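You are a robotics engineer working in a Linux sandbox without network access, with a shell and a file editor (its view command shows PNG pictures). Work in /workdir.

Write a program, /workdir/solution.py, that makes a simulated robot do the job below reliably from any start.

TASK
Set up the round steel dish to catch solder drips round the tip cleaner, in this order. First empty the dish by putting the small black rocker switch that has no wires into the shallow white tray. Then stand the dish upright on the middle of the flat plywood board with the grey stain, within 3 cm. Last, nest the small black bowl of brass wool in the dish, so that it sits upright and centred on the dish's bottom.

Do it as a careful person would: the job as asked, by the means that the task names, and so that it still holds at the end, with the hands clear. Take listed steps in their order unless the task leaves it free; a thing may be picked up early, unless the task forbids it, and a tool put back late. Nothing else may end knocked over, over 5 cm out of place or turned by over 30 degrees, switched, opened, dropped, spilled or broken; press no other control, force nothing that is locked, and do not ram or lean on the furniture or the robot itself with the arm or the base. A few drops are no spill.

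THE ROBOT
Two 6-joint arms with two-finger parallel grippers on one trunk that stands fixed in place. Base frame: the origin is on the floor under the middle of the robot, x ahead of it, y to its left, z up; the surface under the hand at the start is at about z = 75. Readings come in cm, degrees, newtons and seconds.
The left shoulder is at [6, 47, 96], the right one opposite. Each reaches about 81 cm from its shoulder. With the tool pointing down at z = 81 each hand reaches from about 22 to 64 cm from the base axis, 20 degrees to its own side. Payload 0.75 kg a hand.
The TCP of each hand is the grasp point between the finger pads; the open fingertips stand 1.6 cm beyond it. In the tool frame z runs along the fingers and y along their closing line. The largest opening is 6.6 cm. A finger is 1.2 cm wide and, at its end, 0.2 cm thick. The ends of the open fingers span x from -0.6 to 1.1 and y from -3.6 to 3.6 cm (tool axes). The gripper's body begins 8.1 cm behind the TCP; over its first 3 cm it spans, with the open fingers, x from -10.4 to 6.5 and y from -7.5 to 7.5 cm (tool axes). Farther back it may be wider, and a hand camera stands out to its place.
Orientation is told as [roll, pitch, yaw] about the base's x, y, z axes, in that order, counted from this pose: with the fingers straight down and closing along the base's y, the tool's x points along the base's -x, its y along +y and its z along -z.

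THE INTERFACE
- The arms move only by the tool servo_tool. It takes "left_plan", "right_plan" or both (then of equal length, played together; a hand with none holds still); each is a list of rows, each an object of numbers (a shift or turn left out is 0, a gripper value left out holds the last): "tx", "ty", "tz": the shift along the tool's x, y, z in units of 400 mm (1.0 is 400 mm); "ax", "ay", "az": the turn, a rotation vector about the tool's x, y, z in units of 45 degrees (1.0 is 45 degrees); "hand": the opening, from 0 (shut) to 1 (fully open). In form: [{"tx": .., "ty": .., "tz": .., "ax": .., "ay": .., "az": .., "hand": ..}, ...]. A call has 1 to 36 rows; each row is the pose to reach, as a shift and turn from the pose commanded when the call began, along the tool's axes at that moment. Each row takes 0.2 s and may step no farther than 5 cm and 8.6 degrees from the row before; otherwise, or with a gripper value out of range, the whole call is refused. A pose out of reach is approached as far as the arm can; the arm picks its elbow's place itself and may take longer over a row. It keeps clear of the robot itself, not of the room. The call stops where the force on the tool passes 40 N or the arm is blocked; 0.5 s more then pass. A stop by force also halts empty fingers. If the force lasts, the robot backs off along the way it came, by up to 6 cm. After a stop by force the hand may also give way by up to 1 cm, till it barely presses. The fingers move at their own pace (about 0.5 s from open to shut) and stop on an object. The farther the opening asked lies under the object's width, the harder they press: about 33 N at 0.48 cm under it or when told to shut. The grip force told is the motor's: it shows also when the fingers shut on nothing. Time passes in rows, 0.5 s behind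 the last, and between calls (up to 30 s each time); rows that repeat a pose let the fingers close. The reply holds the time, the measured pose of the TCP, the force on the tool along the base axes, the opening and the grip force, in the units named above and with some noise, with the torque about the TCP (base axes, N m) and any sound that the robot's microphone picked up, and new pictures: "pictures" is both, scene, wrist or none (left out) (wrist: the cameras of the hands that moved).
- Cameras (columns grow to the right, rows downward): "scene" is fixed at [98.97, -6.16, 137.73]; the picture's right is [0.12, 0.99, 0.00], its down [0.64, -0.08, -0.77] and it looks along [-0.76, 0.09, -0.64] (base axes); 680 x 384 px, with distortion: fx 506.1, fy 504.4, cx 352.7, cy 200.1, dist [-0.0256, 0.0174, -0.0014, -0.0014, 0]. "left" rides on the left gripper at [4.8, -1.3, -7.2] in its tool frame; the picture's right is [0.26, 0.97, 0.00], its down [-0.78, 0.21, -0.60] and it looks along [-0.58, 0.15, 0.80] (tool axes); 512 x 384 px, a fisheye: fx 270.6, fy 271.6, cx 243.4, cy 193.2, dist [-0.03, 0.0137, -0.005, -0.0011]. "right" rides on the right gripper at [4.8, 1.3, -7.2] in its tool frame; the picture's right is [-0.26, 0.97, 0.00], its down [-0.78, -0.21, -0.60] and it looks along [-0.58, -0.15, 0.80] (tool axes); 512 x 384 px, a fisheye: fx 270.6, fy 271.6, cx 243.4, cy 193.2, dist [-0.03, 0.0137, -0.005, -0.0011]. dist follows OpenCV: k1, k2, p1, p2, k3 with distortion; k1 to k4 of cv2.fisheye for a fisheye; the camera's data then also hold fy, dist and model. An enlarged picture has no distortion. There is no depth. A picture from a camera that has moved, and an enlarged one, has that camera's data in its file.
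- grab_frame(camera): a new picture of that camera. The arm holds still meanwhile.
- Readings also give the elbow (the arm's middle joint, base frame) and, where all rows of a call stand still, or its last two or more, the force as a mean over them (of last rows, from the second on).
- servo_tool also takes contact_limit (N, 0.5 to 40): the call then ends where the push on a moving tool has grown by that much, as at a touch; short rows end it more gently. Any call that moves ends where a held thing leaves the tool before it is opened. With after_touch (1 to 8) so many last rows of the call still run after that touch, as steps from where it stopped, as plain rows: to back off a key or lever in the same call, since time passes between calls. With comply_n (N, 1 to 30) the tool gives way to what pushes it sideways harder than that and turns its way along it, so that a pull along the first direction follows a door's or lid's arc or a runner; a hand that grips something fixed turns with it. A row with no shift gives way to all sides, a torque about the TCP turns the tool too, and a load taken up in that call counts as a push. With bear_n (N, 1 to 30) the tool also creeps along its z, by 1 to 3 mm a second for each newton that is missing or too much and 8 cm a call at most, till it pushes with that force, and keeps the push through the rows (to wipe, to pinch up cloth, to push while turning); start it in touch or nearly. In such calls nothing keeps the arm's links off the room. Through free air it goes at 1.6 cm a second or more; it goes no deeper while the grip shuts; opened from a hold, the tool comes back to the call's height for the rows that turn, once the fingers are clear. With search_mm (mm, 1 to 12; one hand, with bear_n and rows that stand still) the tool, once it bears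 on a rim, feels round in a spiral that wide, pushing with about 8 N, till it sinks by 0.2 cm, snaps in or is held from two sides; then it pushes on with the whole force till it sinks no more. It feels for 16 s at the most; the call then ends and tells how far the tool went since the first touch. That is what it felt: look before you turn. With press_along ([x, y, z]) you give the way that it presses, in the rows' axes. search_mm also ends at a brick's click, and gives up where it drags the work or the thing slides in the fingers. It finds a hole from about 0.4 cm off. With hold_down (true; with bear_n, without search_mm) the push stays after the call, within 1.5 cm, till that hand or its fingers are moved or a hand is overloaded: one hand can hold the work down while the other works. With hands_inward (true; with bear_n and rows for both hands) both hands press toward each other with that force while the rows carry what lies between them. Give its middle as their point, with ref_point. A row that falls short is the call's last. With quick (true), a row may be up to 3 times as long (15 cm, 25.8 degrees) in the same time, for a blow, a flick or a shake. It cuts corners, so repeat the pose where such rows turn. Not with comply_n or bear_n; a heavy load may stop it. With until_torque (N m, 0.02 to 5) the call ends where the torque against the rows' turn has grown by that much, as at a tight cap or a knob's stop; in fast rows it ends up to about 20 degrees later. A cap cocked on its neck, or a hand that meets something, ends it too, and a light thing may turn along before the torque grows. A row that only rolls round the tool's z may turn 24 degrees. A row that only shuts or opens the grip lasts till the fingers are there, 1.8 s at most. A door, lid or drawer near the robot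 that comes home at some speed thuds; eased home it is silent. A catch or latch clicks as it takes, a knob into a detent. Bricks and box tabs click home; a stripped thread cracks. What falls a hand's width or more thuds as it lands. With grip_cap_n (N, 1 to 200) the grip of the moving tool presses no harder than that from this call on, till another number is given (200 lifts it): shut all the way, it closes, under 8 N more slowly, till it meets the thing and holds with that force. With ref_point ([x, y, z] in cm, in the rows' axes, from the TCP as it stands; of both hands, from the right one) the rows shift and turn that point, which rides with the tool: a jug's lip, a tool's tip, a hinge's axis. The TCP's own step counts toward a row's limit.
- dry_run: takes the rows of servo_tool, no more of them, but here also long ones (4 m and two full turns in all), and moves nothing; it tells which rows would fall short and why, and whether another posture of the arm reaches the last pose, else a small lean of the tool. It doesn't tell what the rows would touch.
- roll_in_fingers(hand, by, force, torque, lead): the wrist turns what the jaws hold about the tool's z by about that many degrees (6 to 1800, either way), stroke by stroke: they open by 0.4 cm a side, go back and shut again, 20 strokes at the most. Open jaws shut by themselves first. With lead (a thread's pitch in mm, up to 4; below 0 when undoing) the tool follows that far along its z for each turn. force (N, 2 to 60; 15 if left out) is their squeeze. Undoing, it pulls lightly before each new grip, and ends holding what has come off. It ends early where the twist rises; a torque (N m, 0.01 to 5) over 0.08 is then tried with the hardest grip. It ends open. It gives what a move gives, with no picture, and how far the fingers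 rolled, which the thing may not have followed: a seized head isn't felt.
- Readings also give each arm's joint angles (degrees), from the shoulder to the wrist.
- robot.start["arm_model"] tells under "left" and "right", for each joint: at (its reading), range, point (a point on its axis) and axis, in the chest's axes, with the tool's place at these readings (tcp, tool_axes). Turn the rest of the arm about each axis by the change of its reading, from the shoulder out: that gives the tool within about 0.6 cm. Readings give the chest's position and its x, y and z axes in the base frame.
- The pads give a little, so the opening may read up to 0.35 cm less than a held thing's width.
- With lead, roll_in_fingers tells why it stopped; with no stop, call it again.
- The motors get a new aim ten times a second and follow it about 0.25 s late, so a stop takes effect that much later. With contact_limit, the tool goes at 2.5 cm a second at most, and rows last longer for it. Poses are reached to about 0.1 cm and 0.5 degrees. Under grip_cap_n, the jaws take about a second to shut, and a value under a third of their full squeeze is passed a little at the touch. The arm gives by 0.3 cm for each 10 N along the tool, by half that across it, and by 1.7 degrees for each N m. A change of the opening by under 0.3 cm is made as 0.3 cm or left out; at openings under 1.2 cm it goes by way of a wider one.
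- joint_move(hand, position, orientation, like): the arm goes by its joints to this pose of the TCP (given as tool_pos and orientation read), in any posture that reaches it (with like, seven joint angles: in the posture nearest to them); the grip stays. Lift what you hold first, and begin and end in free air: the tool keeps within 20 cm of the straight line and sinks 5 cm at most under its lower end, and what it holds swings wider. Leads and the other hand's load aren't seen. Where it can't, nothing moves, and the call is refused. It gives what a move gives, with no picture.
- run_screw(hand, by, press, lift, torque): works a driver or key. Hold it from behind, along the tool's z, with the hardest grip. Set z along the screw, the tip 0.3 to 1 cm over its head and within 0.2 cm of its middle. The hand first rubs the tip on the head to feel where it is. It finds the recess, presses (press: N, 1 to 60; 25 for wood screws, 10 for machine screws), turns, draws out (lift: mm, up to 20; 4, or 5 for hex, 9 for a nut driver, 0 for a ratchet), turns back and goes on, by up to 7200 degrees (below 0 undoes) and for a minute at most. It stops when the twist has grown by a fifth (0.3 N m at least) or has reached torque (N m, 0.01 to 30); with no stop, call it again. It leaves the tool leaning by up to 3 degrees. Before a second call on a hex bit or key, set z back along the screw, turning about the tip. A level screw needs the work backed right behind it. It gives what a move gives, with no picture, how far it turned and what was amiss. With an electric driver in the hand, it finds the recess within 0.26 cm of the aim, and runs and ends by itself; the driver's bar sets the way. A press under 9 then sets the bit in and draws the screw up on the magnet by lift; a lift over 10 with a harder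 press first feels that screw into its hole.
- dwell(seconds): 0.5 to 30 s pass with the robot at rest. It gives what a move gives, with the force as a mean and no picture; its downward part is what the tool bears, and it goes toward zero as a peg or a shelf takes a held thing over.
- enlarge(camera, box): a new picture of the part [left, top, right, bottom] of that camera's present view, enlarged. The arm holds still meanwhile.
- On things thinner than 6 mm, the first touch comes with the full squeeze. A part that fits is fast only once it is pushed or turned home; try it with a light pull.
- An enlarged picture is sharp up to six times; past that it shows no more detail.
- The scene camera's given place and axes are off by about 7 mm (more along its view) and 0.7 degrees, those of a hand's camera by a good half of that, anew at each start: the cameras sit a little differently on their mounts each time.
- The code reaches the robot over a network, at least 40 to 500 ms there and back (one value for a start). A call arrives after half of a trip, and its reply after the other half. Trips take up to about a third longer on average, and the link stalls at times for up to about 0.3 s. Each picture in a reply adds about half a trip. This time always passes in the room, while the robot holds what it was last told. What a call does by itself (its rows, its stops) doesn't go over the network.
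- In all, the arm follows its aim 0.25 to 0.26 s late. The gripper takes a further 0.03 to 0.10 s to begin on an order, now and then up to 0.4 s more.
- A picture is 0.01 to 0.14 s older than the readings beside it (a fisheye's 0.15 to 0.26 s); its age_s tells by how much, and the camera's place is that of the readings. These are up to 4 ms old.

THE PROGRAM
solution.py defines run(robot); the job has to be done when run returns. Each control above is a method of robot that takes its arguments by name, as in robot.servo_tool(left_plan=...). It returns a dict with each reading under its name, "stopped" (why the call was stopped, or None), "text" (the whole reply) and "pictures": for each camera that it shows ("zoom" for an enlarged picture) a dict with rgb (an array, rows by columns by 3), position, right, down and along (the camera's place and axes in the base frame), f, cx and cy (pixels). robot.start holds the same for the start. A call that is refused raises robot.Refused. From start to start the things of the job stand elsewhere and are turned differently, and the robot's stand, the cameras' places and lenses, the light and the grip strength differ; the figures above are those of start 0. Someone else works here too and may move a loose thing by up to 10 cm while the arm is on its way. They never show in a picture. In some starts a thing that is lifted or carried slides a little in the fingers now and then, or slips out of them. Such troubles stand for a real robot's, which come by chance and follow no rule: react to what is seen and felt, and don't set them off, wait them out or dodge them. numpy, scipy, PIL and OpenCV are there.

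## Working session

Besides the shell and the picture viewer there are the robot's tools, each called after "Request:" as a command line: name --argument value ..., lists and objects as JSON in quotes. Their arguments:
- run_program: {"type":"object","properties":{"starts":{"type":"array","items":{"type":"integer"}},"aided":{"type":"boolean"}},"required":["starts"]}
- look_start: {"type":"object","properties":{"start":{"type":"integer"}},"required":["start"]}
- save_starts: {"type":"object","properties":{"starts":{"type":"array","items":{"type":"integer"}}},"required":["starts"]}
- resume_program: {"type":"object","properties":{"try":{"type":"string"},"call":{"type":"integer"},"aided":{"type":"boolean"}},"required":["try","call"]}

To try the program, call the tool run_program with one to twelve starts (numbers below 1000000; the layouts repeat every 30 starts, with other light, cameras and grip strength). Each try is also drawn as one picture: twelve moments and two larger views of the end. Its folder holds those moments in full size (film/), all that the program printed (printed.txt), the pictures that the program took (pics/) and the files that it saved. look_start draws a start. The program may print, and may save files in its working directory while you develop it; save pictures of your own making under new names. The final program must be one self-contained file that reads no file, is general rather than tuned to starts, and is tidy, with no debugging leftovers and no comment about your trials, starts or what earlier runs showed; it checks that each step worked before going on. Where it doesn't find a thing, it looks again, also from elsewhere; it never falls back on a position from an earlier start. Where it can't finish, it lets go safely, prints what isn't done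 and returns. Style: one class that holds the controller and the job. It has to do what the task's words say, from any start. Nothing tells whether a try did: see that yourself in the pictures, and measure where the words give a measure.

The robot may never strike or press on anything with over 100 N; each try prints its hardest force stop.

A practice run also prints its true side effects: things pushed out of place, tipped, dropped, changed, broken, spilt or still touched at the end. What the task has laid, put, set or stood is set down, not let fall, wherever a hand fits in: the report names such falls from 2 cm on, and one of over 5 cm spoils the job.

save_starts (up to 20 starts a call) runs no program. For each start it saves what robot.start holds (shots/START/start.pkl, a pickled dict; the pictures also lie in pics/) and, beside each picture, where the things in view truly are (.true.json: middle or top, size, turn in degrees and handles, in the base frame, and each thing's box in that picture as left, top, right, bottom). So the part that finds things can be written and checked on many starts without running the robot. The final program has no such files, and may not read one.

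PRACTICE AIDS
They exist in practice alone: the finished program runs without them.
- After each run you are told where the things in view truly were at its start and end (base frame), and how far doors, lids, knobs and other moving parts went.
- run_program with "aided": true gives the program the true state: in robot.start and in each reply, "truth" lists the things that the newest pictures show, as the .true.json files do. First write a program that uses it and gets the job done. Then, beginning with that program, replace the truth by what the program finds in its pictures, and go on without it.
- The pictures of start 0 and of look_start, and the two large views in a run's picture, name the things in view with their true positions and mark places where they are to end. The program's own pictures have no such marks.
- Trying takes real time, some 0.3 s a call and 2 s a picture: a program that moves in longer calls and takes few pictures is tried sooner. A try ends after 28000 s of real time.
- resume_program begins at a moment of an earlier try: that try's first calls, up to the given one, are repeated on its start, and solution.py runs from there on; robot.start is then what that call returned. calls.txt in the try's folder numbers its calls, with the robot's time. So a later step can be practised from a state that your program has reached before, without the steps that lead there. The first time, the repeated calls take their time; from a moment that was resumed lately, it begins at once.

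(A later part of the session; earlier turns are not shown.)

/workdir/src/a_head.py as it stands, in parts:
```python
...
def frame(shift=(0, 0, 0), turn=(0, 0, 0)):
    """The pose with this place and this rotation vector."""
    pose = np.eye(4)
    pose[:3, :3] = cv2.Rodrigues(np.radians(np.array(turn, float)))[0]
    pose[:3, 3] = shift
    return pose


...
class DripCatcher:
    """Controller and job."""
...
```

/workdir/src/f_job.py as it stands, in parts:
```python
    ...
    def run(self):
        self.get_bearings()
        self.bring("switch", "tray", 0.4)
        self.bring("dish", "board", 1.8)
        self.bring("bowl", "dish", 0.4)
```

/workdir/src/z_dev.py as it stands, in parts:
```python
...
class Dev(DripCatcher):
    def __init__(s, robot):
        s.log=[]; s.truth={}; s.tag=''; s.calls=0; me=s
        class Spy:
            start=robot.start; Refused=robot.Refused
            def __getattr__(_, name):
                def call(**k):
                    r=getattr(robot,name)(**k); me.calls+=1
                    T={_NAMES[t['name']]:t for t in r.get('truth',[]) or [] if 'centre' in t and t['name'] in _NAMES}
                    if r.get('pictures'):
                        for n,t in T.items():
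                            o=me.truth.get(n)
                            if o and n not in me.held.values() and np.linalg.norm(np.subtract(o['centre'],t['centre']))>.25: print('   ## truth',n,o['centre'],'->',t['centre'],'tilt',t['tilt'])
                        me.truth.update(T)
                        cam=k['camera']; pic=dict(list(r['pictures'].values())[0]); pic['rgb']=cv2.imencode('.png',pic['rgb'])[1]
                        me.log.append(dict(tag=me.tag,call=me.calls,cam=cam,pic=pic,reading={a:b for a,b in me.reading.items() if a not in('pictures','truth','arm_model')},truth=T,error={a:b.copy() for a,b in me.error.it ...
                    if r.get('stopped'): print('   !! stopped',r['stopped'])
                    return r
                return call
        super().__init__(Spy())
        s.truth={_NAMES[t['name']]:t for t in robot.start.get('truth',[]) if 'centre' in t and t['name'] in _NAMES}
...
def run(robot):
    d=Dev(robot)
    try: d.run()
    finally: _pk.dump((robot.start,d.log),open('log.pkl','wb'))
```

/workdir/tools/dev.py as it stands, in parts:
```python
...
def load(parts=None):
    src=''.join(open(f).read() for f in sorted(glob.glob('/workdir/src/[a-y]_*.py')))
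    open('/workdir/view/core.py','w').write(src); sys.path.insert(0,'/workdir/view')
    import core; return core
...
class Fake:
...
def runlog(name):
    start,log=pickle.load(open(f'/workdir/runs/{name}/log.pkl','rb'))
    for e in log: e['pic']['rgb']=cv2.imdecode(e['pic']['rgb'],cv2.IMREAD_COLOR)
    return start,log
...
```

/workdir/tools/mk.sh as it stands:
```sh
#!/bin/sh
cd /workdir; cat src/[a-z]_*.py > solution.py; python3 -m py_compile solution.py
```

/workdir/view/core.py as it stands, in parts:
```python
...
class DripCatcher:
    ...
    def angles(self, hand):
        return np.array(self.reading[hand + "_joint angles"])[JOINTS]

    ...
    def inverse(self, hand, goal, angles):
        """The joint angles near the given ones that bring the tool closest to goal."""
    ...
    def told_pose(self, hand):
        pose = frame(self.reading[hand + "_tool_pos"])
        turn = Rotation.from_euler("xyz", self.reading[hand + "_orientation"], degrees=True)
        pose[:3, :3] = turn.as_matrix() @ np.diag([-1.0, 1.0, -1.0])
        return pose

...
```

Request:
run_program --starts '[1]' --aided true

```text
start 1: the program ran to its end; ended at 277 s after 147 calls; force stops 0; side effects: tip cleaner tipped; offcut was pushed out of place; picture: runs/007_start1/film.png
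truly, at the start (base frame, cm): spare rocker switch middle [53.0, 10.0, 76.5], turned -90.0 degrees; sleeve tray top [36.1, 26.7, 75.4], turned -158.0 degrees; steel dish middle [53.0, 10.0, 77.0], turned -90.0 degrees; plywood offcut middle [38.0, -1.0, 75.9], turned -90.0 degrees; brass wool tip cleaner middle [54.9, -8.7, 76.4], turned -85.0 degrees; sleeve tray middle [36.1, 26.7, 75.8], turned -158.0 degrees; spare switch rocker middle [53.0, 10.0, 77.6], turned to -8.0 degrees (shut -8.0, open 8.0); wooden stick middle [31.0, 41.0, 75.2], turned -76.0 degrees; sponge middle [66.0, -9.0, 76.6]; wax tin middle [66.0, 2.0, 76.0], turned -90.0 degrees
truly, at the end (base frame, cm): spare rocker switch middle [35.6, 26.9, 76.5], turned -79.0 degrees; sleeve tray top [36.1, 26.7, 75.4], turned -158.0 degrees; steel dish middle [44.1, -2.7, 78.0], turned -104.0 degrees; plywood offcut middle [32.8, -2.8, 75.9], turned -80.0 degrees; brass wool tip cleaner middle [76.0, -62.0, 77.8], turned 0.0 degrees; spare switch rocker middle [35.6, 26.9, 77.6], turned to -8.0 degrees (shut -8.0, open 8.0); sleeve tray middle [36.1, 26.7, 75.8], turned -158.0 degrees; wooden stick middle [31.0, 41.0, 75.2], turned -76.0 degrees; pliers handle middle [36.8, 54.0, 75.5], turned to 41.0 degrees (shut 0.0, open 44.0); hinged desk lid middle [45.0, -48.0, 72.9], turned to -0.0 degrees (shut 0.0, open 80.0); flat-nose pliers middle [37.4, 60.1, 75.6], turned -90.0 degrees; soldering iron rest middle [55.0, 47.9, 77.7], turned -86.0 degrees
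truly, parts that move: spare switch rocker turns from -8 (shut) to 8 (open) degrees: -8 at the start, -8 to -8 on the way, -8 at the end; pliers handle turns from 0 (shut) to 44 (open) degrees: 41 at the start, 41 to 41 on the way, 41 at the end; hinged desk lid turns from 0 (shut) to 80 (open) degrees: -0 at the start, -0 to -0 on the way, -0 at the end; wired switch rocker turns from -8 (shut) to 8 (open) degrees: -8 at the start, -8 to -8 on the way, -8 at the end
> [49.4, -11.7, 76.4] tilt 0
  [112] spot right bowl None
  [113] spot scene bowl ('[ 49.85 -11.68  74.96] sc 0.92 seen 0.54 sup 0.95', 'err [ 0.45  0.02 -0.04]')
  [116] t=224 move right [ 50.05 -11.52  82.2 ] lean 0 n 3 err [ 0.11  0.01 -0.17 -0.08 -0.12  0.06] q [38. 52. 53.  1. 75.  3.] F [-4.6, -4.3, 3.8] w 6.59
  [117] spot right bowl ('[ 49.72 -11.69  75.27] sc 0.99 seen 1.00 sup 0.74', 'err [0.32 0.01 0.27]')
  [118] grip right 6.6 200 -> 6.59 0.0
  [122] t=232 move right [ 49.92 -11.53  80.7 ] lean 0 n 4 err [ 0.07  0.17 -0.04  0.41 -0.26 -0.07] q [38. 53. 55.  2. 73.  3.] F [5.7, 4.2, 4.3] w 6.59
  [124] t=236 move right [ 49.92 -11.53  77.7 ] lean 0 n 2 err [-0.02  0.01 -0.02 -0.02  0.05  0.1 ] q [38. 55. 55.  2. 70.  3.] F [21.0, 17.1, -3.9] w 6.59
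  [125] spot right bowl ('[ 49.78 -11.66  75.16] sc 0.89 seen 0.79 sup 0.82', 'err [0.38 0.04 0.16]')
  [126] grip right 0 20 -> 5.96 18.1
  [131] t=246 move right [ 49.93 -11.55  84.86] lean 0 n 3 err [-0.08 -0.1  -0.06 -0.19 -0.02 -0.02] q [38. 50. 52.  1. 79.  3.] F [-1.1, -2.4, 2.2] w 5.96
{'name': 'brass wool tip cleaner', 'centre': [49.3, -11.7, 83.5], 'size': [6.2, 6.0, 2.8], 'yaw': -86.0, 'tilt': 0, 'foot_top_z': [82.1, 84.9]} [ 49.72 -11.69  82.2 ]
  [135] t=252 move right [38.59 -0.9  84.86] lean 0 n 2 err [ 0.06  0.11  0.12  0.25  0.04 -0.02] q [54. 50. 52.  2. 79.  9.] F [-7.8, -11.1, 0.6] w 5.96
{'name': 'brass wool tip cleaner', 'centre': [38.1, -0.9, 83.7], 'size': [6.2, 6.0, 2.8], 'yaw': -76.0, 'tilt': 0, 'foot_top_z': [82.3, 85.1]} [38.42 -1.07 82.2 ]
  [138] t=256 move right [38.59 -0.9  80.36] lean 0 n 1 err [ 0.6   0.95  2.3   2.62 -1.97  0.25] q [54. 51. 54.  2. 72.  9.] F [-1.2, 0.6, 16.5] w 5.94
  [139] t=262 move right [38.59 -0.9  79.86] lean 0 n 1 err [ 0.07  0.26  0.88  1.06 -0.84  0.17] q [54. 52. 56.  2. 71.  9.] F [-7.0, -6.1, 9.1] w 5.54
   ## truth dish [42.8, -2.1, 78.1] -> [43.4, -2.0, 79.3] tilt 8
  [142] grip right 6.6 200 -> 6.59 0.1
  [143] t=269 move right [38.6  -0.89 88.86] lean 0 n 1 err [ 0.18 -0.04 -0.68 -0.26  0.09 -0.17] q [54. 49. 47.  1. 85.  9.] F [-0.6, -2.8, -8.8] w 6.59
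  [144] grip right 6.6 200 -> 6.59 0.1
   ## truth dish [43.4, -2.0, 79.3] -> [44.1, -2.7, 78.0] tilt 15
   ## truth bowl [38.0, -0.9, 82.1] -> [76.0, -62.0, 77.8] tilt 86
  [145] spot right bowl None
  [146] t=277 move right [ 26. -30. 102.] lean 0 n 1 err [ 0.01  0.08  0.62  1.7  -1.52  0.23] q [ 40. -20. 118.   2.  80.   2.] F [10.4, 10.5, 4.4] w 6.59
  [147] spot scene bowl None
```

```bash
cd /workdir; sed -n '50,125p' runs/007_start1/printed.txt | cut -c1-200
```

```text
  [23] t=65 move right [ 26. -30. 102.] lean 0 n 1 err [ 0.06  0.06  0.37  1.47 -1.11  0.24] q [ 40. -19. 116.   0.  81.  -1.] F [8.7, 9.7, 2.0] w 6.59
  calib {'left': array([-0.95,  0.27, -0.81,  1.89,  0.33, -2.58]), 'right': array([ 0.43,  0.76, -1.89, -1.52,  0.66, -2.99]), 'scene': array([ 0.87, -0.04,  1.95,  0.19, -0.59, -0.52])} n 25 med 0.8
  [24] spot scene switch ('[53.17  9.9  75.33] sc 0.95 seen 1.00 sup 0.78', 'err [ 0.17 -0.1  -0.07]')
plan switch left 0.1629182739504756
  [27] t=76 move left [52.3  10.58 86.44] lean 8 n 3 err [ 0.1  -0.17  0.12 -0.15 -0.32 -0.18] q [39. 49. 51. -2. 72.  2.] F [18.2, -14.9, 0.5] w 6.59
  [28] spot left switch ('[53.59  9.99 75.14] sc 0.98 seen 1.00 sup 0.94', 'err [ 0.59 -0.01 -0.26]')
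  [30] t=81 move left [53.21 10.28 81.99] lean 8 n 2 err [ 0.02 -0.03  0.22 -0.27  0.13  0.28] q [39. 54. 50. -2. 69.  2.] F [-5.2, 3.5, 2.6] w 6.59
  [31] spot left switch ('[53.75  9.91 75.08] sc 0.96 seen 1.00 sup 0.82', 'err [ 0.75 -0.09 -0.32]')
  [32] grip left 4.0 200 -> 4.0 0.1
  [36] t=89 move left [53.54 10.08 80.5 ] lean 8 n 4 err [-0.11  0.06 -0.1   0.43  0.24  0.07] q [39. 56. 48. -2. 68.  2.] F [16.8, -13.6, -3.8] w 4.0
  [40] t=97 move left [53.87  9.82 77.53] lean 8 n 4 err [0.03 0.09 0.08 0.19 0.04 0.03] q [39. 60. 47. -2. 66.  2.] F [-15.5, 13.1, 2.8] w 4.0
  [41] spot left switch ('[53.66  9.97 75.33] sc 0.93 seen 1.00 sup 0.72', 'err [ 0.66 -0.03 -0.07]')
  [42] grip left 0 15 -> 1.86 13.8
  [46] t=104 move left [53.82  9.94 82.35] lean 8 n 2 err [-0.07  0.1   0.07  0.18 -0.    0.04] q [39. 56. 45. -2. 72.  2.] F [25.6, -20.1, -4.2] w 1.86
{'name': 'spare rocker switch', 'centre': [53.0, 10.2, 81.5], 'size': [2.3, 2.3, 2.3], 'yaw': -90.0, 'tilt': 1, 'foot_top_z': [80.3, 82.6]} [53.75  9.91 80.2 ]
  [52] t=114 move left [36.36 26.7  82.35] lean 8 n 4 err [ 0.03 -0.05  0.19  0.2  -0.03  0.16] q [ 36.  14. 122.  -4.  37.  12.] F [2.3, -1.4, 6.5] w 1.86
{'name': 'spare rocker switch', 'centre': [35.6, 26.9, 81.6], 'size': [2.3, 2.3, 2.3], 'yaw': -79.0, 'tilt': 1, 'foot_top_z': [80.4, 82.8]} [36.31 26.66 80.2 ]
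  [58] t=122 move left [36.36 26.7  78.05] lean 8 n 4 err [ 0.12 -0.2   0.83 -0.53 -0.62 -0.16] q [ 36.  19. 124.  -4.  29.  12.] F [2.6, -1.2, 6.2] w 1.86
  [59] t=126 move left [36.36 26.7  77.55] lean 8 n 1 err [ 0.03 -0.04  0.17  0.11 -0.04 -0.2 ] q [ 36.  21. 124.  -5.  28.  12.] F [-7.9, 7.8, 3.7] w 1.86
  [62] grip left 4.0 200 -> 3.96 0.1
  [63] t=134 move left [35.28 27.21 86.47] lean 8 n 1 err [ 0.66 -0.46  0.74 -0.73 -0.9  -0.56] q [ 36.   6. 122.  -3.  44.  11.] F [-0.1, 1.4, -9.6] w 3.96
  [64] grip left 6.6 200 -> 6.57 0.1
   ## truth switch [35.7, 26.8, 76.8] -> [35.6, 26.9, 76.5] tilt 0
  [65] spot left switch ('[36.23 26.73 75.2 ] sc 0.99 seen 1.00 sup 0.97', 'err [ 0.63 -0.17 -0.2 ]')
  [66] t=140 move left [ 26.  30. 102.] lean 0 n 1 err [ 0.47 -0.28  0.85 -0.87 -1.14 -0.08] q [ 41. -18. 115.  -2.  81.   2.] F [2.8, 0.3, -8.3] w 6.57
  [67] spot scene switch ('[35.71 26.86 75.34] sc 0.98 seen 1.00 sup 0.76', 'err [ 0.11 -0.04 -0.06]')
plan dish left 0.12479174291905018
  [70] t=149 move left [54.59 16.93 87.42] lean 11 n 3 err [ 0.54 -0.45  0.98 -0.43 -0.93 -0.27] q [29. 48. 50.  9. 78. 21.] F [-0.9, 1.9, -7.4] w 6.57
  [71] spot left dish ('[53.53  9.99 75.25] sc 0.94 seen 0.62 sup 1.00', 'err [ 0.53 -0.01  0.25]')
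  [75] t=157 move left [54.64 16.09 83.  ] lean 11 n 4 err [-0.13  0.08 -0.41  0.37  0.52  0.54] q [30. 51. 54.  9. 72. 21.] F [8.0, -4.9, -7.2] w 6.57
  [76] spot left dish ('[53.41 10.09 74.98] sc 0.93 seen 0.57 sup 1.00', 'err [ 0.41  0.09 -0.02]')
  [77] grip left 3.0 200 -> 2.95 0.1
  [78] t=160 move left [54.48 15.91 81.53] lean 11 n 1 err [-0.47  0.1  -1.22  0.58  1.49  0.09] q [30. 53. 55.  9. 70. 20.] F [0.0, 1.0, 4.1] w 2.95
  [79] t=163 move left [54.4  15.34 78.59] lean 11 n 1 err [ 1.33 -0.85  0.79 -1.2  -2.25 -0.43] q [31. 56. 51.  9. 67. 20.] F [-21.0, 13.5, 3.0] w 2.95
  [80] spot left dish ('[53.44 10.08 75.  ] sc 0.87 seen 0.42 sup 1.00', 'err [0.44 0.08 0.  ]')
  [81] grip left 0 200 -> 0.41 29.1
  [86] t=170 move left [55.88 14.31 82.62] lean 13 n 3 err [-0.29  0.15 -1.4   0.59  0.96  0.32] q [31. 55. 50.  9. 69. 21.] F [3.8, -2.7, 4.5] w 0.34
{'name': 'steel dish', 'centre': [54.1, 9.4, 78.4], 'size': [11.0, 10.7, 4.1], 'yaw': -75.0, 'tilt': 6, 'foot_top_z': [75.6, 81.2]} [53.41 10.09 78.2 ]
  [91] t=178 move left [42.48  1.64 82.62] lean 13 n 3 err [ 0.7  -0.58  1.18 -0.54 -0.69 -0.12] q [48. 52. 50. 10. 71. 12.] F [-3.8, 4.3, -6.5] w 0.34
   ## truth board [38.0, -1.0, 75.9] -> [32.8, -2.8, 75.9] tilt 0
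{'name': 'steel dish', 'centre': [39.7, -3.0, 81.2], 'size': [11.0, 10.7, 4.1], 'yaw': -101.0, 'tilt': 7, 'foot_top_z': [78.3, 84.1]} [38.42 -1.07 78.2 ]
  [97] t=185 move left [42.48  1.64 81.72] lean 13 n 4 err [ 0.77 -0.62  1.57 -0.89 -1.07 -0.48] q [48. 52. 51. 10. 70. 11.] F [-12.6, 13.8, -3.0] w 0.34
  [98] t=190 move left [42.48  1.64 81.22] lean 13 n 1 err [ 0.88 -0.41  1.49 -0.92 -1.15  0.46] q [48. 52. 52. 10. 69. 12.] F [13.0, -15.3, -0.5] w 0.34
  [101] grip left 2.4 200 -> 2.44 0.0
  [102] t=197 move left [43.19  3.49 90.  ] lean 13 n 1 err [ 0.77 -0.48  0.99 -0.67 -1.02 -0.28] q [46. 46. 48. 10. 80. 11.] F [-0.8, -0.1, -5.9] w 2.44
  [103] grip left 6.6 200 -> 6.57 0.1
   ## truth dish [39.9, -2.9, 80.0] -> [42.8, -2.1, 78.1] tilt 19
  [104] spot left dish None
  [105] t=205 move left [ 26.  30. 102.] lean 0 n 1 err [-0.76  0.82 -0.33  0.08  0.38 -0.28] q [ 41. -20. 119.  -2.  81.   2.] F [7.8, -8.8, 2.5] w 6.57
  [106] spot scene dish None
plan bowl right 0.5516811753902664
  [109] t=214 move right [ 53.47 -10.24  86.52] lean 16 n 3 err [ 0.1  -0.1   0.12 -0.1  -0.28  0.11] q [37. 44. 61.  1. 59.  3.] F [2.8, 1.5, 4.2] w 6.59
  [110] spot right bowl ('[55.37 -8.71 75.1 ] sc 1.00 seen 1.00 sup 0.93', 'err [ 0.47 -0.01  0.1 ]')
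  [111] t=217 move right [54.43 -9.44 82.19] lean 16 n 1 err [ 0.16  0.02 -0.15  0.36 -0.22 -0.28] q [37. 51. 58.  2. 56.  3.] F [-20.0, -16.4, 2.3] w 6.59
   ## truth bowl [54.9, -8.7, 76.4] -> [49.4, -11.7, 76.4] tilt 0
  [112] spot right bowl None
  [113] spot scene bowl ('[ 49.85 -11.68  74.96] sc 0.92 seen 0.54 sup 0.95', 'err [ 0.45  0.02 -0.04]')
  [116] t=224 move right [ 50.05 -11.52  82.2 ] lean 0 n 3 err [ 0.11  0.01 -0.17 -0.08 -0.12  0.06] q [38. 52. 53.  1. 75.  3.] F [-4.6, -4.3, 3.8] w 6.59
  [117] spot right bowl ('[ 49.72 -11.69  75.27] sc 0.99 seen 1.00 sup 0.74', 'err [0.32 0.01 0.27]')
  [118] grip right 6.6 200 -> 6.59 0.0
  [122] t=232 move right [ 49.92 -11.53  80.7 ] lean 0 n 4 err [ 0.07  0.17 -0.04  0.41 -0.26 -0.07] q [38. 53. 55.  2. 73.  3.] F [5.7, 4.2, 4.3] w 6.59
  [124] t=236 move right [ 49.92 -11.53  77.7 ] lean 0 n 2 err [-0.02  0.01 -0.02 -0.02  0.05  0.1 ] q [38. 55. 55.  2. 70.  3.] F [21.0, 17.1, -3.9] w 6.59
  [125] spot right bowl ('[ 49.78 -11.66  75.16] sc 0.89 seen 0.79 sup 0.82', 'err [0.38 0.04 0.16]')
  [126] grip right 0 20 -> 5.96 18.1
  [131] t=246 move right [ 49.93 -11.55  84.86] lean 0 n 3 err [-0.08 -0.1  -0.06 -0.19 -0.02 -0.02] q [38. 50. 52.  1. 79.  3.] F [-1.1, -2.4, 2.2] w 5.96
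{'name': 'brass wool tip cleaner', 'centre': [49.3, -11.7, 83.5], 'size': [6.2, 6.0, 2.8], 'yaw': -86.0, 'tilt': 0, 'foot_top_z': [82.1, 84.9]} [ 49.72 -11.69  82.2 ]
  [135] t=252 move right [38.59 -0.9  84.86] lean 0 n 2 err [ 0.06  0.11  0.12  0.25  0.04 -0.02] q [54. 50. 52.  2. 79.  9.] F [-7.8, -11.1, 0.6] w 5.96
{'name': 'brass wool tip cleaner', 'centre': [38.1, -0.9, 83.7], 'size': [6.2, 6.0, 2.8], 'yaw': -76.0, 'tilt': 0, 'foot_top_z': [82.3, 85.1]} [38.42 -1.07 82.2 ]
  [138] t=256 move right [38.59 -0.9  80.36] lean 0 n 1 err [ 0.6   0.95  2.3   2.62 -1.97  0.25] q [54. 51. 54.  2. 72.  9.] F [-1.2, 0.6, 16.5] w 5.94
  [139] t=262 move right [38.59 -0.9  79.86] lean 0 n 1 err [ 0.07  0.26  0.88  1.06 -0.84  0.17] q [54. 52. 56.  2. 71.  9.] F [-7.0, -6.1, 9.1] w 5.54
   ## truth dish [42.8, -2.1, 78.1] -> [43.4, -2.0, 79.3] tilt 8
  [142] grip right 6.6 200 -> 6.59 0.1
  [143] t=269 move right [38.6  -0.89 88.86] lean 0 n 1 err [ 0.18 -0.04 -0.68 -0.26  0.09 -0.17] q [54. 49. 47.  1. 85.  9.] F [-0.6, -2.8, -8.8] w 6.59
  [144] grip right 6.6 200 -> 6.59 0.1
   ## truth dish [43.4, -2.0, 79.3] -> [44.1, -2.7, 78.0] tilt 15
   ## truth bowl [38.0, -0.9, 82.1] -> [76.0, -62.0, 77.8] tilt 86
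```

View /workdir/runs/007_start1/film.png

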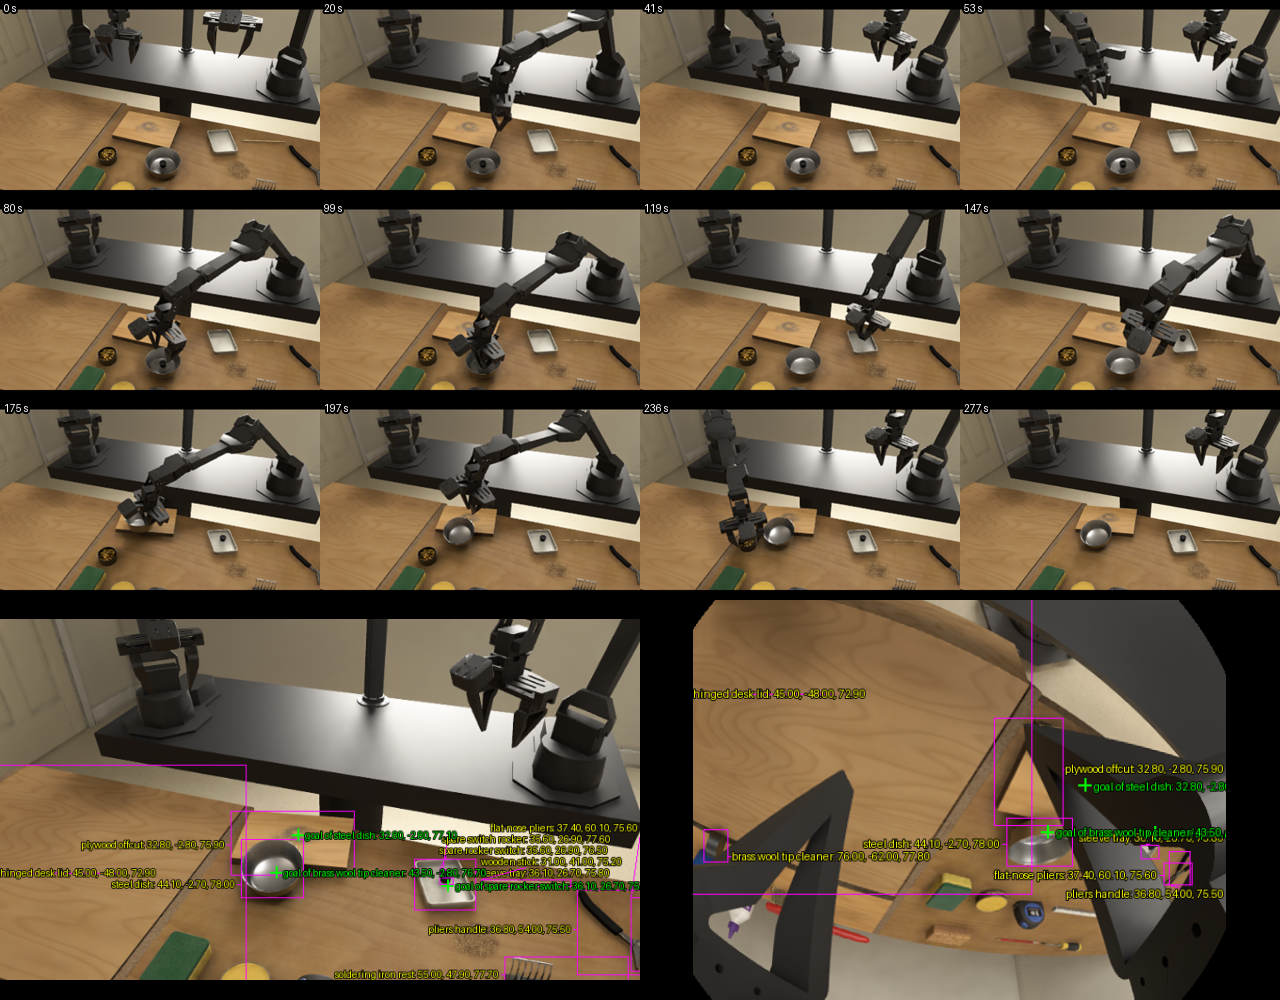

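```bash
cd /workdir; head -c 1500 runs/007_start1/calls.txt; python3 - <<'EOF'
p='src/z_dev.py'; s=open(p).read()
s=s.replace("                    if r.get('stopped')","                    if name=='servo_tool': me.moves.append((me.calls,k,{a:b for a,b in r.items() if a not in('pictures','truth')}))\n                    if r.get('stopped')")
s=s.replace("s.log=[];","s.log=[]; s.moves=[];").replace("open('log.pkl','wb'))","open('log.pkl','wb')); _pk.dump(d.moves,open('moves.pkl','wb'))")
open(p,'w').write(s)
EOF
cp src/f_job.py /tmp/f_job.py; sed -i 's/^        self.bring("bowl", "dish", 0.4)//' src/f_job.py; tools/mk.sh; cp /tmp/f_job.py src/f_job.py
```

```text
1 2.0 s servo_tool
2 5.6 s servo_tool
3 6.8 s servo_tool
4 10.9 s servo_tool
5 11.1 s enlarge
6 15.0 s servo_tool
7 15.2 s grab_frame
8 20.3 s servo_tool
9 20.6 s grab_frame
10 25.1 s servo_tool
11 25.3 s grab_frame
12 28.9 s servo_tool
13 29.1 s grab_frame
14 36.0 s servo_tool
15 41.2 s servo_tool
16 41.4 s grab_frame
17 46.0 s servo_tool
18 46.2 s grab_frame
19 52.5 s servo_tool
20 52.8 s grab_frame
21 57.1 s servo_tool
22 57.3 s grab_frame
23 64.8 s servo_tool
24 67.2 s enlarge
25 74.0 s servo_tool
26 75.1 s servo_tool
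27 76.3 s servo_tool
28 76.5 s grab_frame
29 79.5 s servo_tool
30 81.1 s servo_tool
31 81.4 s grab_frame
32 82.9 s servo_tool
33 85.0 s servo_tool
34 86.3 s servo_tool
35 87.6 s servo_tool
36 88.9 s servo_tool
37 92.1 s servo_tool
38 94.0 s servo_tool
39 95.1 s servo_tool
40 96.7 s servo_tool
41 96.9 s grab_frame
42 99.0 s servo_tool
43 99.2 s grab_frame
44 99.5 s enlarge
45 102.8 s servo_tool
46 104.0 s servo_tool
47 104.2 s grab_frame
48 104.6 s enlarge
49 110.7 s servo_tool
50 111.8 s servo_tool
51 112.9 s servo_tool
52 114.0 s servo_tool
53 114.3 s grab_frame
54 114.7 s enlarge
55 118.6 s servo_tool
56 119.7 s servo_tool
57 121.0 s servo_tool
58 122.5 s servo_tool
59 125.7 s servo_tool
60 125.9 s grab_frame
61 126.2 s enlarge
62 129.4 s servo_tool
63 134.2 s servo_tool
64 135.9 s servo_tool
65 136.1 s grab_frame
66 140.0 s servo_tool
67 140.3 s enlarge
68 146.8 s servo_tool
69 147.9 s servo_tool
70 149.1 s servo_tool
71 149.3 s grab_frame
72 152.8 s serv
```

Request:
run_program --starts '[2]' --aided true

```text
start 2: the program ran to its end; ended at 177 s after 105 calls; force stops 0; side effects: none; picture: runs/008_start2/film.png
truly, at the start (base frame, cm): spare rocker switch middle [53.0, 10.0, 76.5], turned -90.0 degrees; sleeve tray top [36.0, 22.1, 75.4], turned 108.0 degrees; steel dish middle [53.0, 10.0, 77.0], turned -90.0 degrees; plywood offcut middle [33.2, -4.5, 75.9], turned 120.0 degrees; brass wool tip cleaner middle [51.9, -7.1, 76.4], turned -174.0 degrees; sleeve tray middle [36.0, 22.1, 75.8], turned 108.0 degrees; spare switch rocker middle [53.0, 10.0, 77.6], turned to -8.0 degrees (shut -8.0, open 8.0); wooden stick middle [31.0, 41.0, 75.2], turned -76.0 degrees; sponge middle [66.0, -9.0, 76.6]; wax tin middle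 [66.0, 2.0, 76.0], turned -90.0 degrees
truly, at the end (base frame, cm): spare rocker switch middle [35.1, 24.7, 76.4], turned 52.0 degrees; sleeve tray top [36.0, 22.1, 75.4], turned 108.0 degrees; steel dish middle [34.0, -5.0, 78.8], turned -118.0 degrees; plywood offcut middle [33.2, -4.5, 75.9], turned 120.0 degrees; brass wool tip cleaner middle [51.9, -7.1, 76.4], turned -174.0 degrees; wooden stick middle [31.0, 41.0, 75.2], turned -76.0 degrees; sleeve tray middle [36.0, 22.1, 75.8], turned 108.0 degrees; pliers handle middle [36.8, 54.0, 75.5], turned to 41.0 degrees (shut 0.0, open 44.0); hinged desk lid middle [45.0, -48.0, 72.9], turned to -0.0 degrees (shut 0.0, open 80.0); flat-nose pliers middle [37.4, 60.1, 75.6], turned -90.0 degrees; soldering iron rest middle [55.0, 48.0, 77.7], turned -86.0 degrees
truly, parts that move: spare switch rocker turns from -8 (shut) to 8 (open) degrees: -8 at the start, -8 to -8 on the way, -8 at the end; pliers handle turns from 0 (shut) to 44 (open) degrees: 41 at the start, 41 to 41 on the way, 41 at the end; hinged desk lid turns from 0 (shut) to 80 (open) degrees: -0 at the start, -0 to -0 on the way, -0 at the end; wired switch rocker turns from -8 (shut) to 8 (open) degrees: -8 at the start, -8 to -8 on the way, -8 at the end
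eft 0.12468744475047941
  [66] t=126 move left [54.37 16.94 87.42] lean 11 n 2 err [-0.03 -0.01 -0.15 -0.12  0.19  0.33] q [27. 47. 54. 14. 77. 16.] F [0.8, 0.0, 3.3] w 6.56
  [67] spot left dish ('[53.05 10.15 74.9 ] sc 0.95 seen 0.64 sup 1.00', 'err [ 0.05  0.15 -0.1 ]')
  [70] t=131 move left [54.18 16.25 83.  ] lean 11 n 3 err [ 0.15 -0.15 -0.1  -0.16 -0.22  0.03] q [28. 50. 56. 14. 71. 15.] F [-1.7, 0.7, -5.4] w 6.56
  [71] spot left dish ('[53.18 10.08 74.9 ] sc 0.93 seen 0.58 sup 1.00', 'err [ 0.18  0.08 -0.1 ]')
  [72] grip left 3.0 200 -> 2.96 0.0
  [76] t=138 move left [54.26 15.89 81.53] lean 11 n 4 err [-0.06 -0.02 -0.58  0.06  0.14  0.15] q [28. 52. 56. 14. 69. 15.] F [26.5, -13.8, -4.9] w 2.96
  [78] t=142 move left [54.18 15.33 78.59] lean 11 n 2 err [ 0.06 -0.09 -0.02 -0.33 -0.11  0.13] q [29. 55. 55. 14. 67. 15.] F [19.9, -10.1, -2.6] w 2.96
  [79] spot left dish ('[53.13 10.09 74.84] sc 0.89 seen 0.49 sup 0.97', 'err [ 0.13  0.09 -0.16]')
  [80] grip left 0 200 -> 0.28 29.2
  [84] t=147 move left [54.22 15.16 81.78] lean 11 n 2 err [-0.02 -0.13  0.03 -0.02  0.18  0.11] q [29. 52. 54. 14. 71. 16.] F [7.6, -4.6, -7.6] w 0.2
{'name': 'steel dish', 'centre': [53.3, 10.2, 79.8], 'size': [11.0, 10.7, 4.1], 'yaw': -85.0, 'tilt': 6, 'foot_top_z': [77.1, 82.5]} [53.18 10.08 78.2 ]
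  [90] t=156 move left [36.93 -0.73 81.78] lean 11 n 4 err [ 0.2  -0.04 -0.14  0.09 -0.37 -0.06] q [52. 51. 56. 14. 71.  6.] F [-1.4, 1.5, -8.8] w 0.2
{'name': 'steel dish', 'centre': [33.9, -4.6, 79.6], 'size': [11.0, 10.7, 4.1], 'yaw': -117.0, 'tilt': 7, 'foot_top_z': [76.8, 82.3]} [33.36 -4.48 78.2 ]
  [96] t=161 move left [36.93 -0.73 80.88] lean 11 n 4 err [ 0.07 -0.26  0.16 -0.34 -0.53 -0.22] q [52. 52. 56. 15. 70.  6.] F [-4.9, 6.3, -4.1] w 0.2
  [97] t=163 move left [36.93 -0.73 80.38] lean 11 n 1 err [ 0.28 -0.43  0.44 -0.96 -0.89 -0.17] q [52. 52. 56. 15. 69.  6.] F [0.7, 0.2, 7.2] w 0.22
  [100] grip left 2.4 200 -> 2.44 0.0
  [101] t=170 move left [38.08  0.65 89.2 ] lean 11 n 1 err [ 0.19 -0.18 -0.51  0.14 -0.34  0.22] q [50. 46. 51. 14. 80.  7.] F [10.2, -13.3, -3.9] w 2.44
  [102] grip left 6.6 200 -> 6.6 0.1
  [103] spot left dish ('[34.12 -4.84 76.83] sc 0.95 seen 0.68 sup 1.00', 'err [0.12 0.16 0.03]')
  [104] t=177 move left [ 26.  30. 102.] lean 0 n 1 err [ 0.08 -0.02  0.49 -1.47 -1.68 -0.14] q [ 39. -19. 117.   3.  81.  -3.] F [9.6, -7.0, 3.8] w 6.6
  [105] spot scene dish ('[34.26 -5.11 76.95] sc 0.99 seen 1.00 sup 0.94', 'err [ 0.26 -0.11  0.15]')
```

```bash
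cd /workdir; sed -n '51,72p' runs/008_start2/printed.txt | cut -c1-180; cat > tools/t7.py <<'EOF'
from dev import *
K=load(); name=sys.argv[1]; start,log=runlog(name); M=pickle.load(open(f'/workdir/runs/{name}/moves.pkl','rb')); c=K.DripCatcher(Fake(start)); h=sys.argv[2]
X=c.told_pose(h); X[:3,:3]=np.diag([-1.,1,-1]); q0=c.angles(h); qc0=c.inverse(h,X,q0)
for n,k,r in M:
    if h+'_plan' not in k: continue
    row=k[h+'_plan'][-1]; v=np.array([row.get(a,0) for a in ('tx','ty','tz','ax','ay','az')])*[40,40,40,45,45,45]
    X=X@K.frame(v[:3],v[3:]); c.reading=r; q=c.angles(h); qc=c.inverse(h,X,q)
    print('%3d %2d'%(n,len(k[h+'_plan'])),'G' if 'hand' in row else ' ','dq',(q-q0).round(1),'lag',(qc-q).round(1)); q0=q; qc0=qc
EOF
cd tools; python3 t7.py 008_start2 left
```

```text
  calib {'left': array([ 1.1 ,  0.19, -0.3 , -2.97, -0.36,  2.67]), 'right': array([-0.66, -0.25, -0.19,  1.71,  0.41,  2.78]), 'scene': array([ 0.48, -0.1 , -0.28, -0.27, -0.43, -
  [24] spot scene switch ('[53.19 10.17 75.37] sc 0.85 seen 1.00 sup 0.76', 'err [ 0.19  0.17 -0.03]')
plan switch left 0.13792029384756654
  [26] t=68 move left [52.32 10.85 86.48] lean 8 n 2 err [ 0.21 -0.19 -0.05 -0.23 -0.28  0.07] q [37. 49. 51.  3. 73. -3.] F [16.6, -12.4, -0.7] w 6.6
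  [27] spot left switch ('[53.46 10.   75.17] sc 0.98 seen 1.00 sup 0.93', 'err [ 0.46 -0.   -0.23]')
  [29] t=72 move left [53.09 10.29 82.03] lean 8 n 2 err [ 0.23 -0.06  0.03 -0.25 -0.25 -0.02] q [37. 54. 49.  3. 69. -3.] F [18.7, -13.7, -1.3] w 6.6
  [30] spot left switch ('[53.53  9.94 75.  ] sc 0.96 seen 1.00 sup 0.76', 'err [ 0.53 -0.06 -0.4 ]')
  [31] grip left 4.0 200 -> 4.0 0.1
  [35] t=79 move left [53.32 10.1  80.54] lean 8 n 4 err [-0.24  0.15 -0.58  0.3   0.45  0.02] q [37. 56. 50.  3. 68. -3.] F [23.3, -16.0, -3.9] w 4.0
  [39] t=85 move left [53.65  9.85 77.57] lean 8 n 4 err [ 0.26 -0.17  0.25 -0.29 -0.24  0.14] q [37. 60. 46.  3. 66. -3.] F [3.0, -2.8, -6.1] w 4.0
  [40] spot left switch ('[53.47  9.98 75.28] sc 0.93 seen 1.00 sup 0.68', 'err [ 0.47 -0.02 -0.12]')
  [41] grip left 0 15 -> 1.96 14.7
  [44] t=90 move left [53.94  9.59 82.85] lean 8 n 1 err [ 0.12 -0.23 -0.08 -0.41 -0.44  0.16] q [37. 56. 43.  3. 72. -2.] F [-1.8, 2.7, -8.3] w 1.96
{'name': 'spare rocker switch', 'centre': [53.2, 9.7, 81.4], 'size': [2.3, 2.3, 2.3], 'yaw': -90.0, 'tilt': 2, 'foot_top_z': [80.2, 82.6]} [53.53  9.94 80.2 ]
  [49] t=98 move left [36.45 21.81 82.85] lean 8 n 3 err [-0.12 -0.07 -0.06 -0.05 -0.11 -0.37] q [ 38.  17. 116.   5.  39. -12.] F [-9.8, 9.2, 0.7] w 1.96
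{'name': 'spare rocker switch', 'centre': [35.6, 22.2, 81.4], 'size': [2.3, 2.3, 2.3], 'yaw': -99.0, 'tilt': 2, 'foot_top_z': [80.2, 82.6]} [36.11 22.22 80.2 ]
  [55] t=105 move left [36.45 21.81 78.55] lean 8 n 4 err [ 0.09 -0.2   0.08 -0.51 -0.43  0.09] q [ 38.  23. 117.   5.  32. -12.] F [-0.7, -0.9, 5.3] w 1.96
  [56] t=107 move left [36.45 21.81 78.05] lean 8 n 1 err [ 0.41 -0.12  0.25 -0.76 -0.88 -0.21] q [ 38.  23. 117.   5.  30. -13.] F [-7.9, 4.2, 5.0] w 1.96
  [59] grip left 4.0 200 -> 3.96 0.0
  [60] t=113 move left [35.53 22.78 86.95] lean 8 n 1 err [ 0.17  0.02  0.1  -0.4  -0.57  0.36] q [ 38.  10. 117.   4.  45. -12.] F [1.6, 0.5, -9.0] w 3.96
  [61] grip left 6.6 200 -> 6.56 0.1
   ## truth switch [36.1, 22.1, 76.9] -> [35.1, 24.7, 76.4] tilt 82
  1  2 G dq [0.  0.  0.  0.1 0.  0. ] lag [ 0.  -0.5  0.6 -0.1 -0.9  0.1]
  2 14   dq [ -9.5 -22.8  39.8   0.2 -19.4 -49.8] lag [ 0.2 -0.7  0.8 -0.1 -1.2  0.1]
  6 10   dq [ -0.5  15.    3.3  -0.4 -21.    0.2] lag [ 0.   0.7 -0.2  0.1 -1.   0.3]
  8 17   dq [ -1.2  39.3 -57.4   0.3  18.9 -34.9] lag [-0.2  0.2 -0.5  0.  -0.4 -0.2]
 10 18   dq [24.5 -2.8  4.  -0.7 -1.4 69.9] lag [ 0.1  0.1 -0.1  0.2 -0.8  0.3]
 12 12   dq [-12.9   2.5  -4.3   0.5 -15.6 -34.9] lag [-0.1  0.2 -0.3  0.1 -0.9 -0.2]
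 14 27   dq [ -9.7 -53.9  54.6   0.2  19.   -0.4] lag [-0.  -0.8  0.6 -0.1 -0.7  0.2]
 25 28   dq [ -3.3  67.3 -65.8   2.8  -8.3  -2.4] lag [-0.2 -0.2 -0.   0.2 -0.5 -0.1]
 26  2   dq [-0.1  0.   0.1  0.   0.3  0.2] lag [-0.2 -1.8  0.9  0.1 -0.6  0.1]
 28 11   dq [-0.2  5.3 -1.8  0.1 -4.  -0.3] lag [-0.   0.1 -0.3 -0.  -0.7 -0. ]
 29  3   dq [0.  0.  0.2 0.  0.3 0. ] lag [ 0.3 -1.6  0.4 -0.1 -0.7  0.4]
 31  2 G dq [ 0.   0.   0.4  0.  -0.1  0. ] lag [ 0.3 -1.6  0.  -0.1 -0.6  0.4]
 32  5   dq [ 0.4  1.8 -1.  -0.1 -1.5  0.2] lag [ 0.1  0.3 -1.  -0.2 -0.4  0.3]
 33  3   dq [-0.1  0.  -0.5  0.1  0.8  0.1] lag [-0.2 -1.3  0.3 -0.  -0.7 -0.3]
 34  3   dq [-0.2  0.   0.8  0.  -0.4 -0.2] lag [-0.1 -1.5  0.3 -0.1 -0.8 -0.3]
 35  2   dq [ 0.   0.   0.7  0.  -0.2  0. ] lag [ 0.2 -1.7 -0.4 -0.2 -0.2  0.3]
 36 11   dq [ 0.2  3.9 -3.2 -0.4 -2.   0.2] lag [ 0.1  0.3 -0.7  0.  -0.6  0.2]
 37  3   dq [ 0.   0.1  0.7  0.4 -0.1 -0.1] lag [-0.2 -1.5 -0.4  0.1 -0.2 -0.2]
 38  3   dq [-0.2 -0.2  0.4  0.1 -0.2 -0.1] lag [-0.1 -1.7 -0.6 -0.1  0.   0.3]
 39  3   dq [ 0.   0.  -1.1 -0.1  0.8  0.1] lag [ 0.2 -1.9 -0.5 -0.2 -0.3  0.3]
 41  2 G dq [ 0.1  0.  -0.4 -0.3  0.3  0.3] lag [ 0.1 -1.9 -0.1  0.1 -0.6 -0. ]
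 44 12   dq [ 0.1 -3.4 -2.6  0.1  5.4  0.3] lag [ 0.1 -2.1 -1.1 -0.  -0.  -0. ]
 47 23   dq [  0.9 -40.5  72.1   2.3 -32.9 -10.4] lag [ 0.2 -1.1  0.5 -0.1 -1.1  0.1]
 48  3   dq [ 0.   0.6  0.7 -0.8  0.1  0.6] lag [ 0.3  0.9  0.1  0.2 -0.6 -0.1]
 49  2   dq [ 0.2  0.4  0.   0.3  0.1 -0.4] lag [ 0.2  0.9 -0.9  0.4 -0.2 -0.1]
 52 14   dq [-0.2  6.4  0.8  0.5 -7.7 -0.5] lag [ 0.1  0.7  0.1  0.3 -0.7 -0.1]
 53  2   dq [ 0.2 -0.4  0.1  0.   0.6  0.1] lag [ 0.1 -1.   0.1  0.1 -0.5  0.2]
 54  2   dq [ 0.   0.   0.  -0.2  0.5  0.6] lag [-0.1  0.6 -0.   0.1 -0.8 -0.2]
 55  2   dq [ 0.   0.   0.1  0.3 -0.9 -0.4] lag [-0.3  0.6 -0.1  0.2 -0.9 -0.4]
 56  6   dq [-0.4  0.5  0.   0.  -1.  -0.7] lag [ 0.   0.9 -0.8 -0.  -0.7  0.3]
 59  2 G dq [ 0.   0.   0.  -0.1  0.   0. ] lag [ 0.   0.9 -0.8  0.1 -0.7  0.3]
 60 20   dq [ -0.2 -13.8  -0.3  -0.8  14.5   1.4] lag [ 0.1 -0.9 -0.7  0.1 -0.3  0. ]
 61  2 G dq [ 0.1  0.  -0.1 -0.1  0.2  0.2] lag [ 0.  -0.9 -0.6  0.2 -0.5 -0.2]
 63 16   dq [  1.5 -28.2   0.2  -1.2  36.4   8.8] lag [ 0.3 -0.8 -0.3 -0.  -0.5  0.3]
 65 27   dq [-12.   65.3 -64.3  10.6  -5.   17.8] lag [ 0.   0.3 -0.7  0.3 -0.5  0.5]
 66  2   dq [0.  0.1 0.9 0.1 0.1 0.5] lag [ 0.2  0.3 -0.4  0.1 -0.2  0.2]
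 68 11   dq [ 0.8  3.3  1.6  0.4 -5.7 -0.6] lag [ 0.2  0.1  0.5  0.1 -1.  -0.3]
 69  2   dq [ 0.   0.   1.3 -0.2 -0.2 -0.3] lag [-0.1 -1.5  0.1 -0.  -0.5 -0.1]
 70  3   dq [ 0.   0.1 -0.8 -0.1  0.1  0.2] lag [-0.1 -1.9 -0.6 -0.  -0.3  0.2]
 72  2 G dq [ 0.   0.  -0.1  0.   0.1  0.1] lag [-0.1 -1.9 -0.5 -0.  -0.4  0.1]
 73  6   dq [ 0.3  1.2  0.2  0.  -2.2 -0.1] lag [ 0.1  0.6 -0.6  0.5 -0.1 -0.2]
 74  3   dq [ 0.1  0.7 -0.7  0.3  1.   0.1] lag [-0.2  0.1 -0.6  0.2 -0.1  0.1]
 75  3   dq [-0.2  0.  -0.2  0.   0.4 -0.2] lag [-0.1 -1.7  0.4 -0.  -0.6 -0.1]
 76  2   dq [ 0.1 -0.1  1.  -0.2 -1.1  0.2] lag [ 0.1 -2.1  0.1 -0.1 -0.5  0.1]
 77 11   dq [ 0.5  2.7 -1.3  0.2 -2.4  0. ] lag [ 0.2  0.4 -0.3  0.3 -1.  -0.3]
 78  4   dq [-0.1  0.   0.8  0.2 -0.1 -0.2] lag [ 0.1 -1.2 -0.2 -0.  -0.5 -0.1]
 80  2 G dq [ 0.   0.   0.   0.3  0.  -0.3] lag [ 0.1 -1.2 -0.2 -0.3 -0.5  0.2]
 83  8   dq [ 0.2 -1.6 -1.5 -0.8  3.4  1.1] lag [ 0.  -2.4 -0.6  0.1 -0.3 -0.1]
 84  4   dq [ 0.  -0.9  0.   0.5  0.6  0. ] lag [-0.2 -2.5  0.1  0.3 -0.6 -0.6]
 87 25   dq [23.3 -0.6  1.4  0.   0.3 -9.1] lag [ 0.1 -0.  -0.5  0.3 -0.4 -0.5]
 88  2   dq [-0.1  0.  -0.2  0.5  0.4  0. ] lag [-0.  -1.7  0.5  0.3 -0.6  0.2]
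 89  2   dq [ 0.  -0.1  1.4  0.  -0.9  0. ] lag [ 0.2 -2.1  0.1 -0.1 -0.4  0.2]
 90  2   dq [ 0.  -0.1 -0.8 -0.5  0.6  0.1] lag [ 0.2 -2.3 -0.8  0.3 -0.3 -0.3]
 93  4   dq [ 0.1  0.3  0.3  0.2 -1.5 -0.3] lag [ 0.2  0.6 -0.1  0.6 -0.5 -0.3]
 94  3   dq [-0.1  0.3  0.   0.7  0.4  0. ] lag [-0.   0.4  0.3  0.2 -0.4 -0.4]
 95  2   dq [ 0.  -0.1  0.5 -0.3  0.2  0.1] lag [ 0.2 -1.2  0.3 -0.2 -0.5 -0.6]
 96  2   dq [ 0.2  0.  -0.5 -0.3 -0.2 -0.2] lag [ 0.  -1.3 -0.8  0.1 -0.5 -0.5]
 97  7   dq [-0.1  0.1  0.2  0.2 -1.1 -0.2] lag [-0.1  0.7 -0.2  0.1 -0.4 -0.1]
100  2 G dq [0.  0.5 0.  0.  0.  0.3] lag [-0.1  0.2 -0.2  0.1 -0.4 -0.4]
101 21   dq [-1.7 -6.1 -4.8 -0.9 11.6  0.7] lag [-0.2 -2.  -0.4  0.3 -0.1 -0.1]
102  2 G dq [0.  0.  0.  0.  0.2 0. ] lag [-0.2 -2.  -0.4  0.3 -0.3 -0.1]
104 27   dq [-11.2 -65.7  65.5 -11.    0.2  -9.8] lag [-0.2 -0.8  0.5  0.1 -0.5 -0.1]
```

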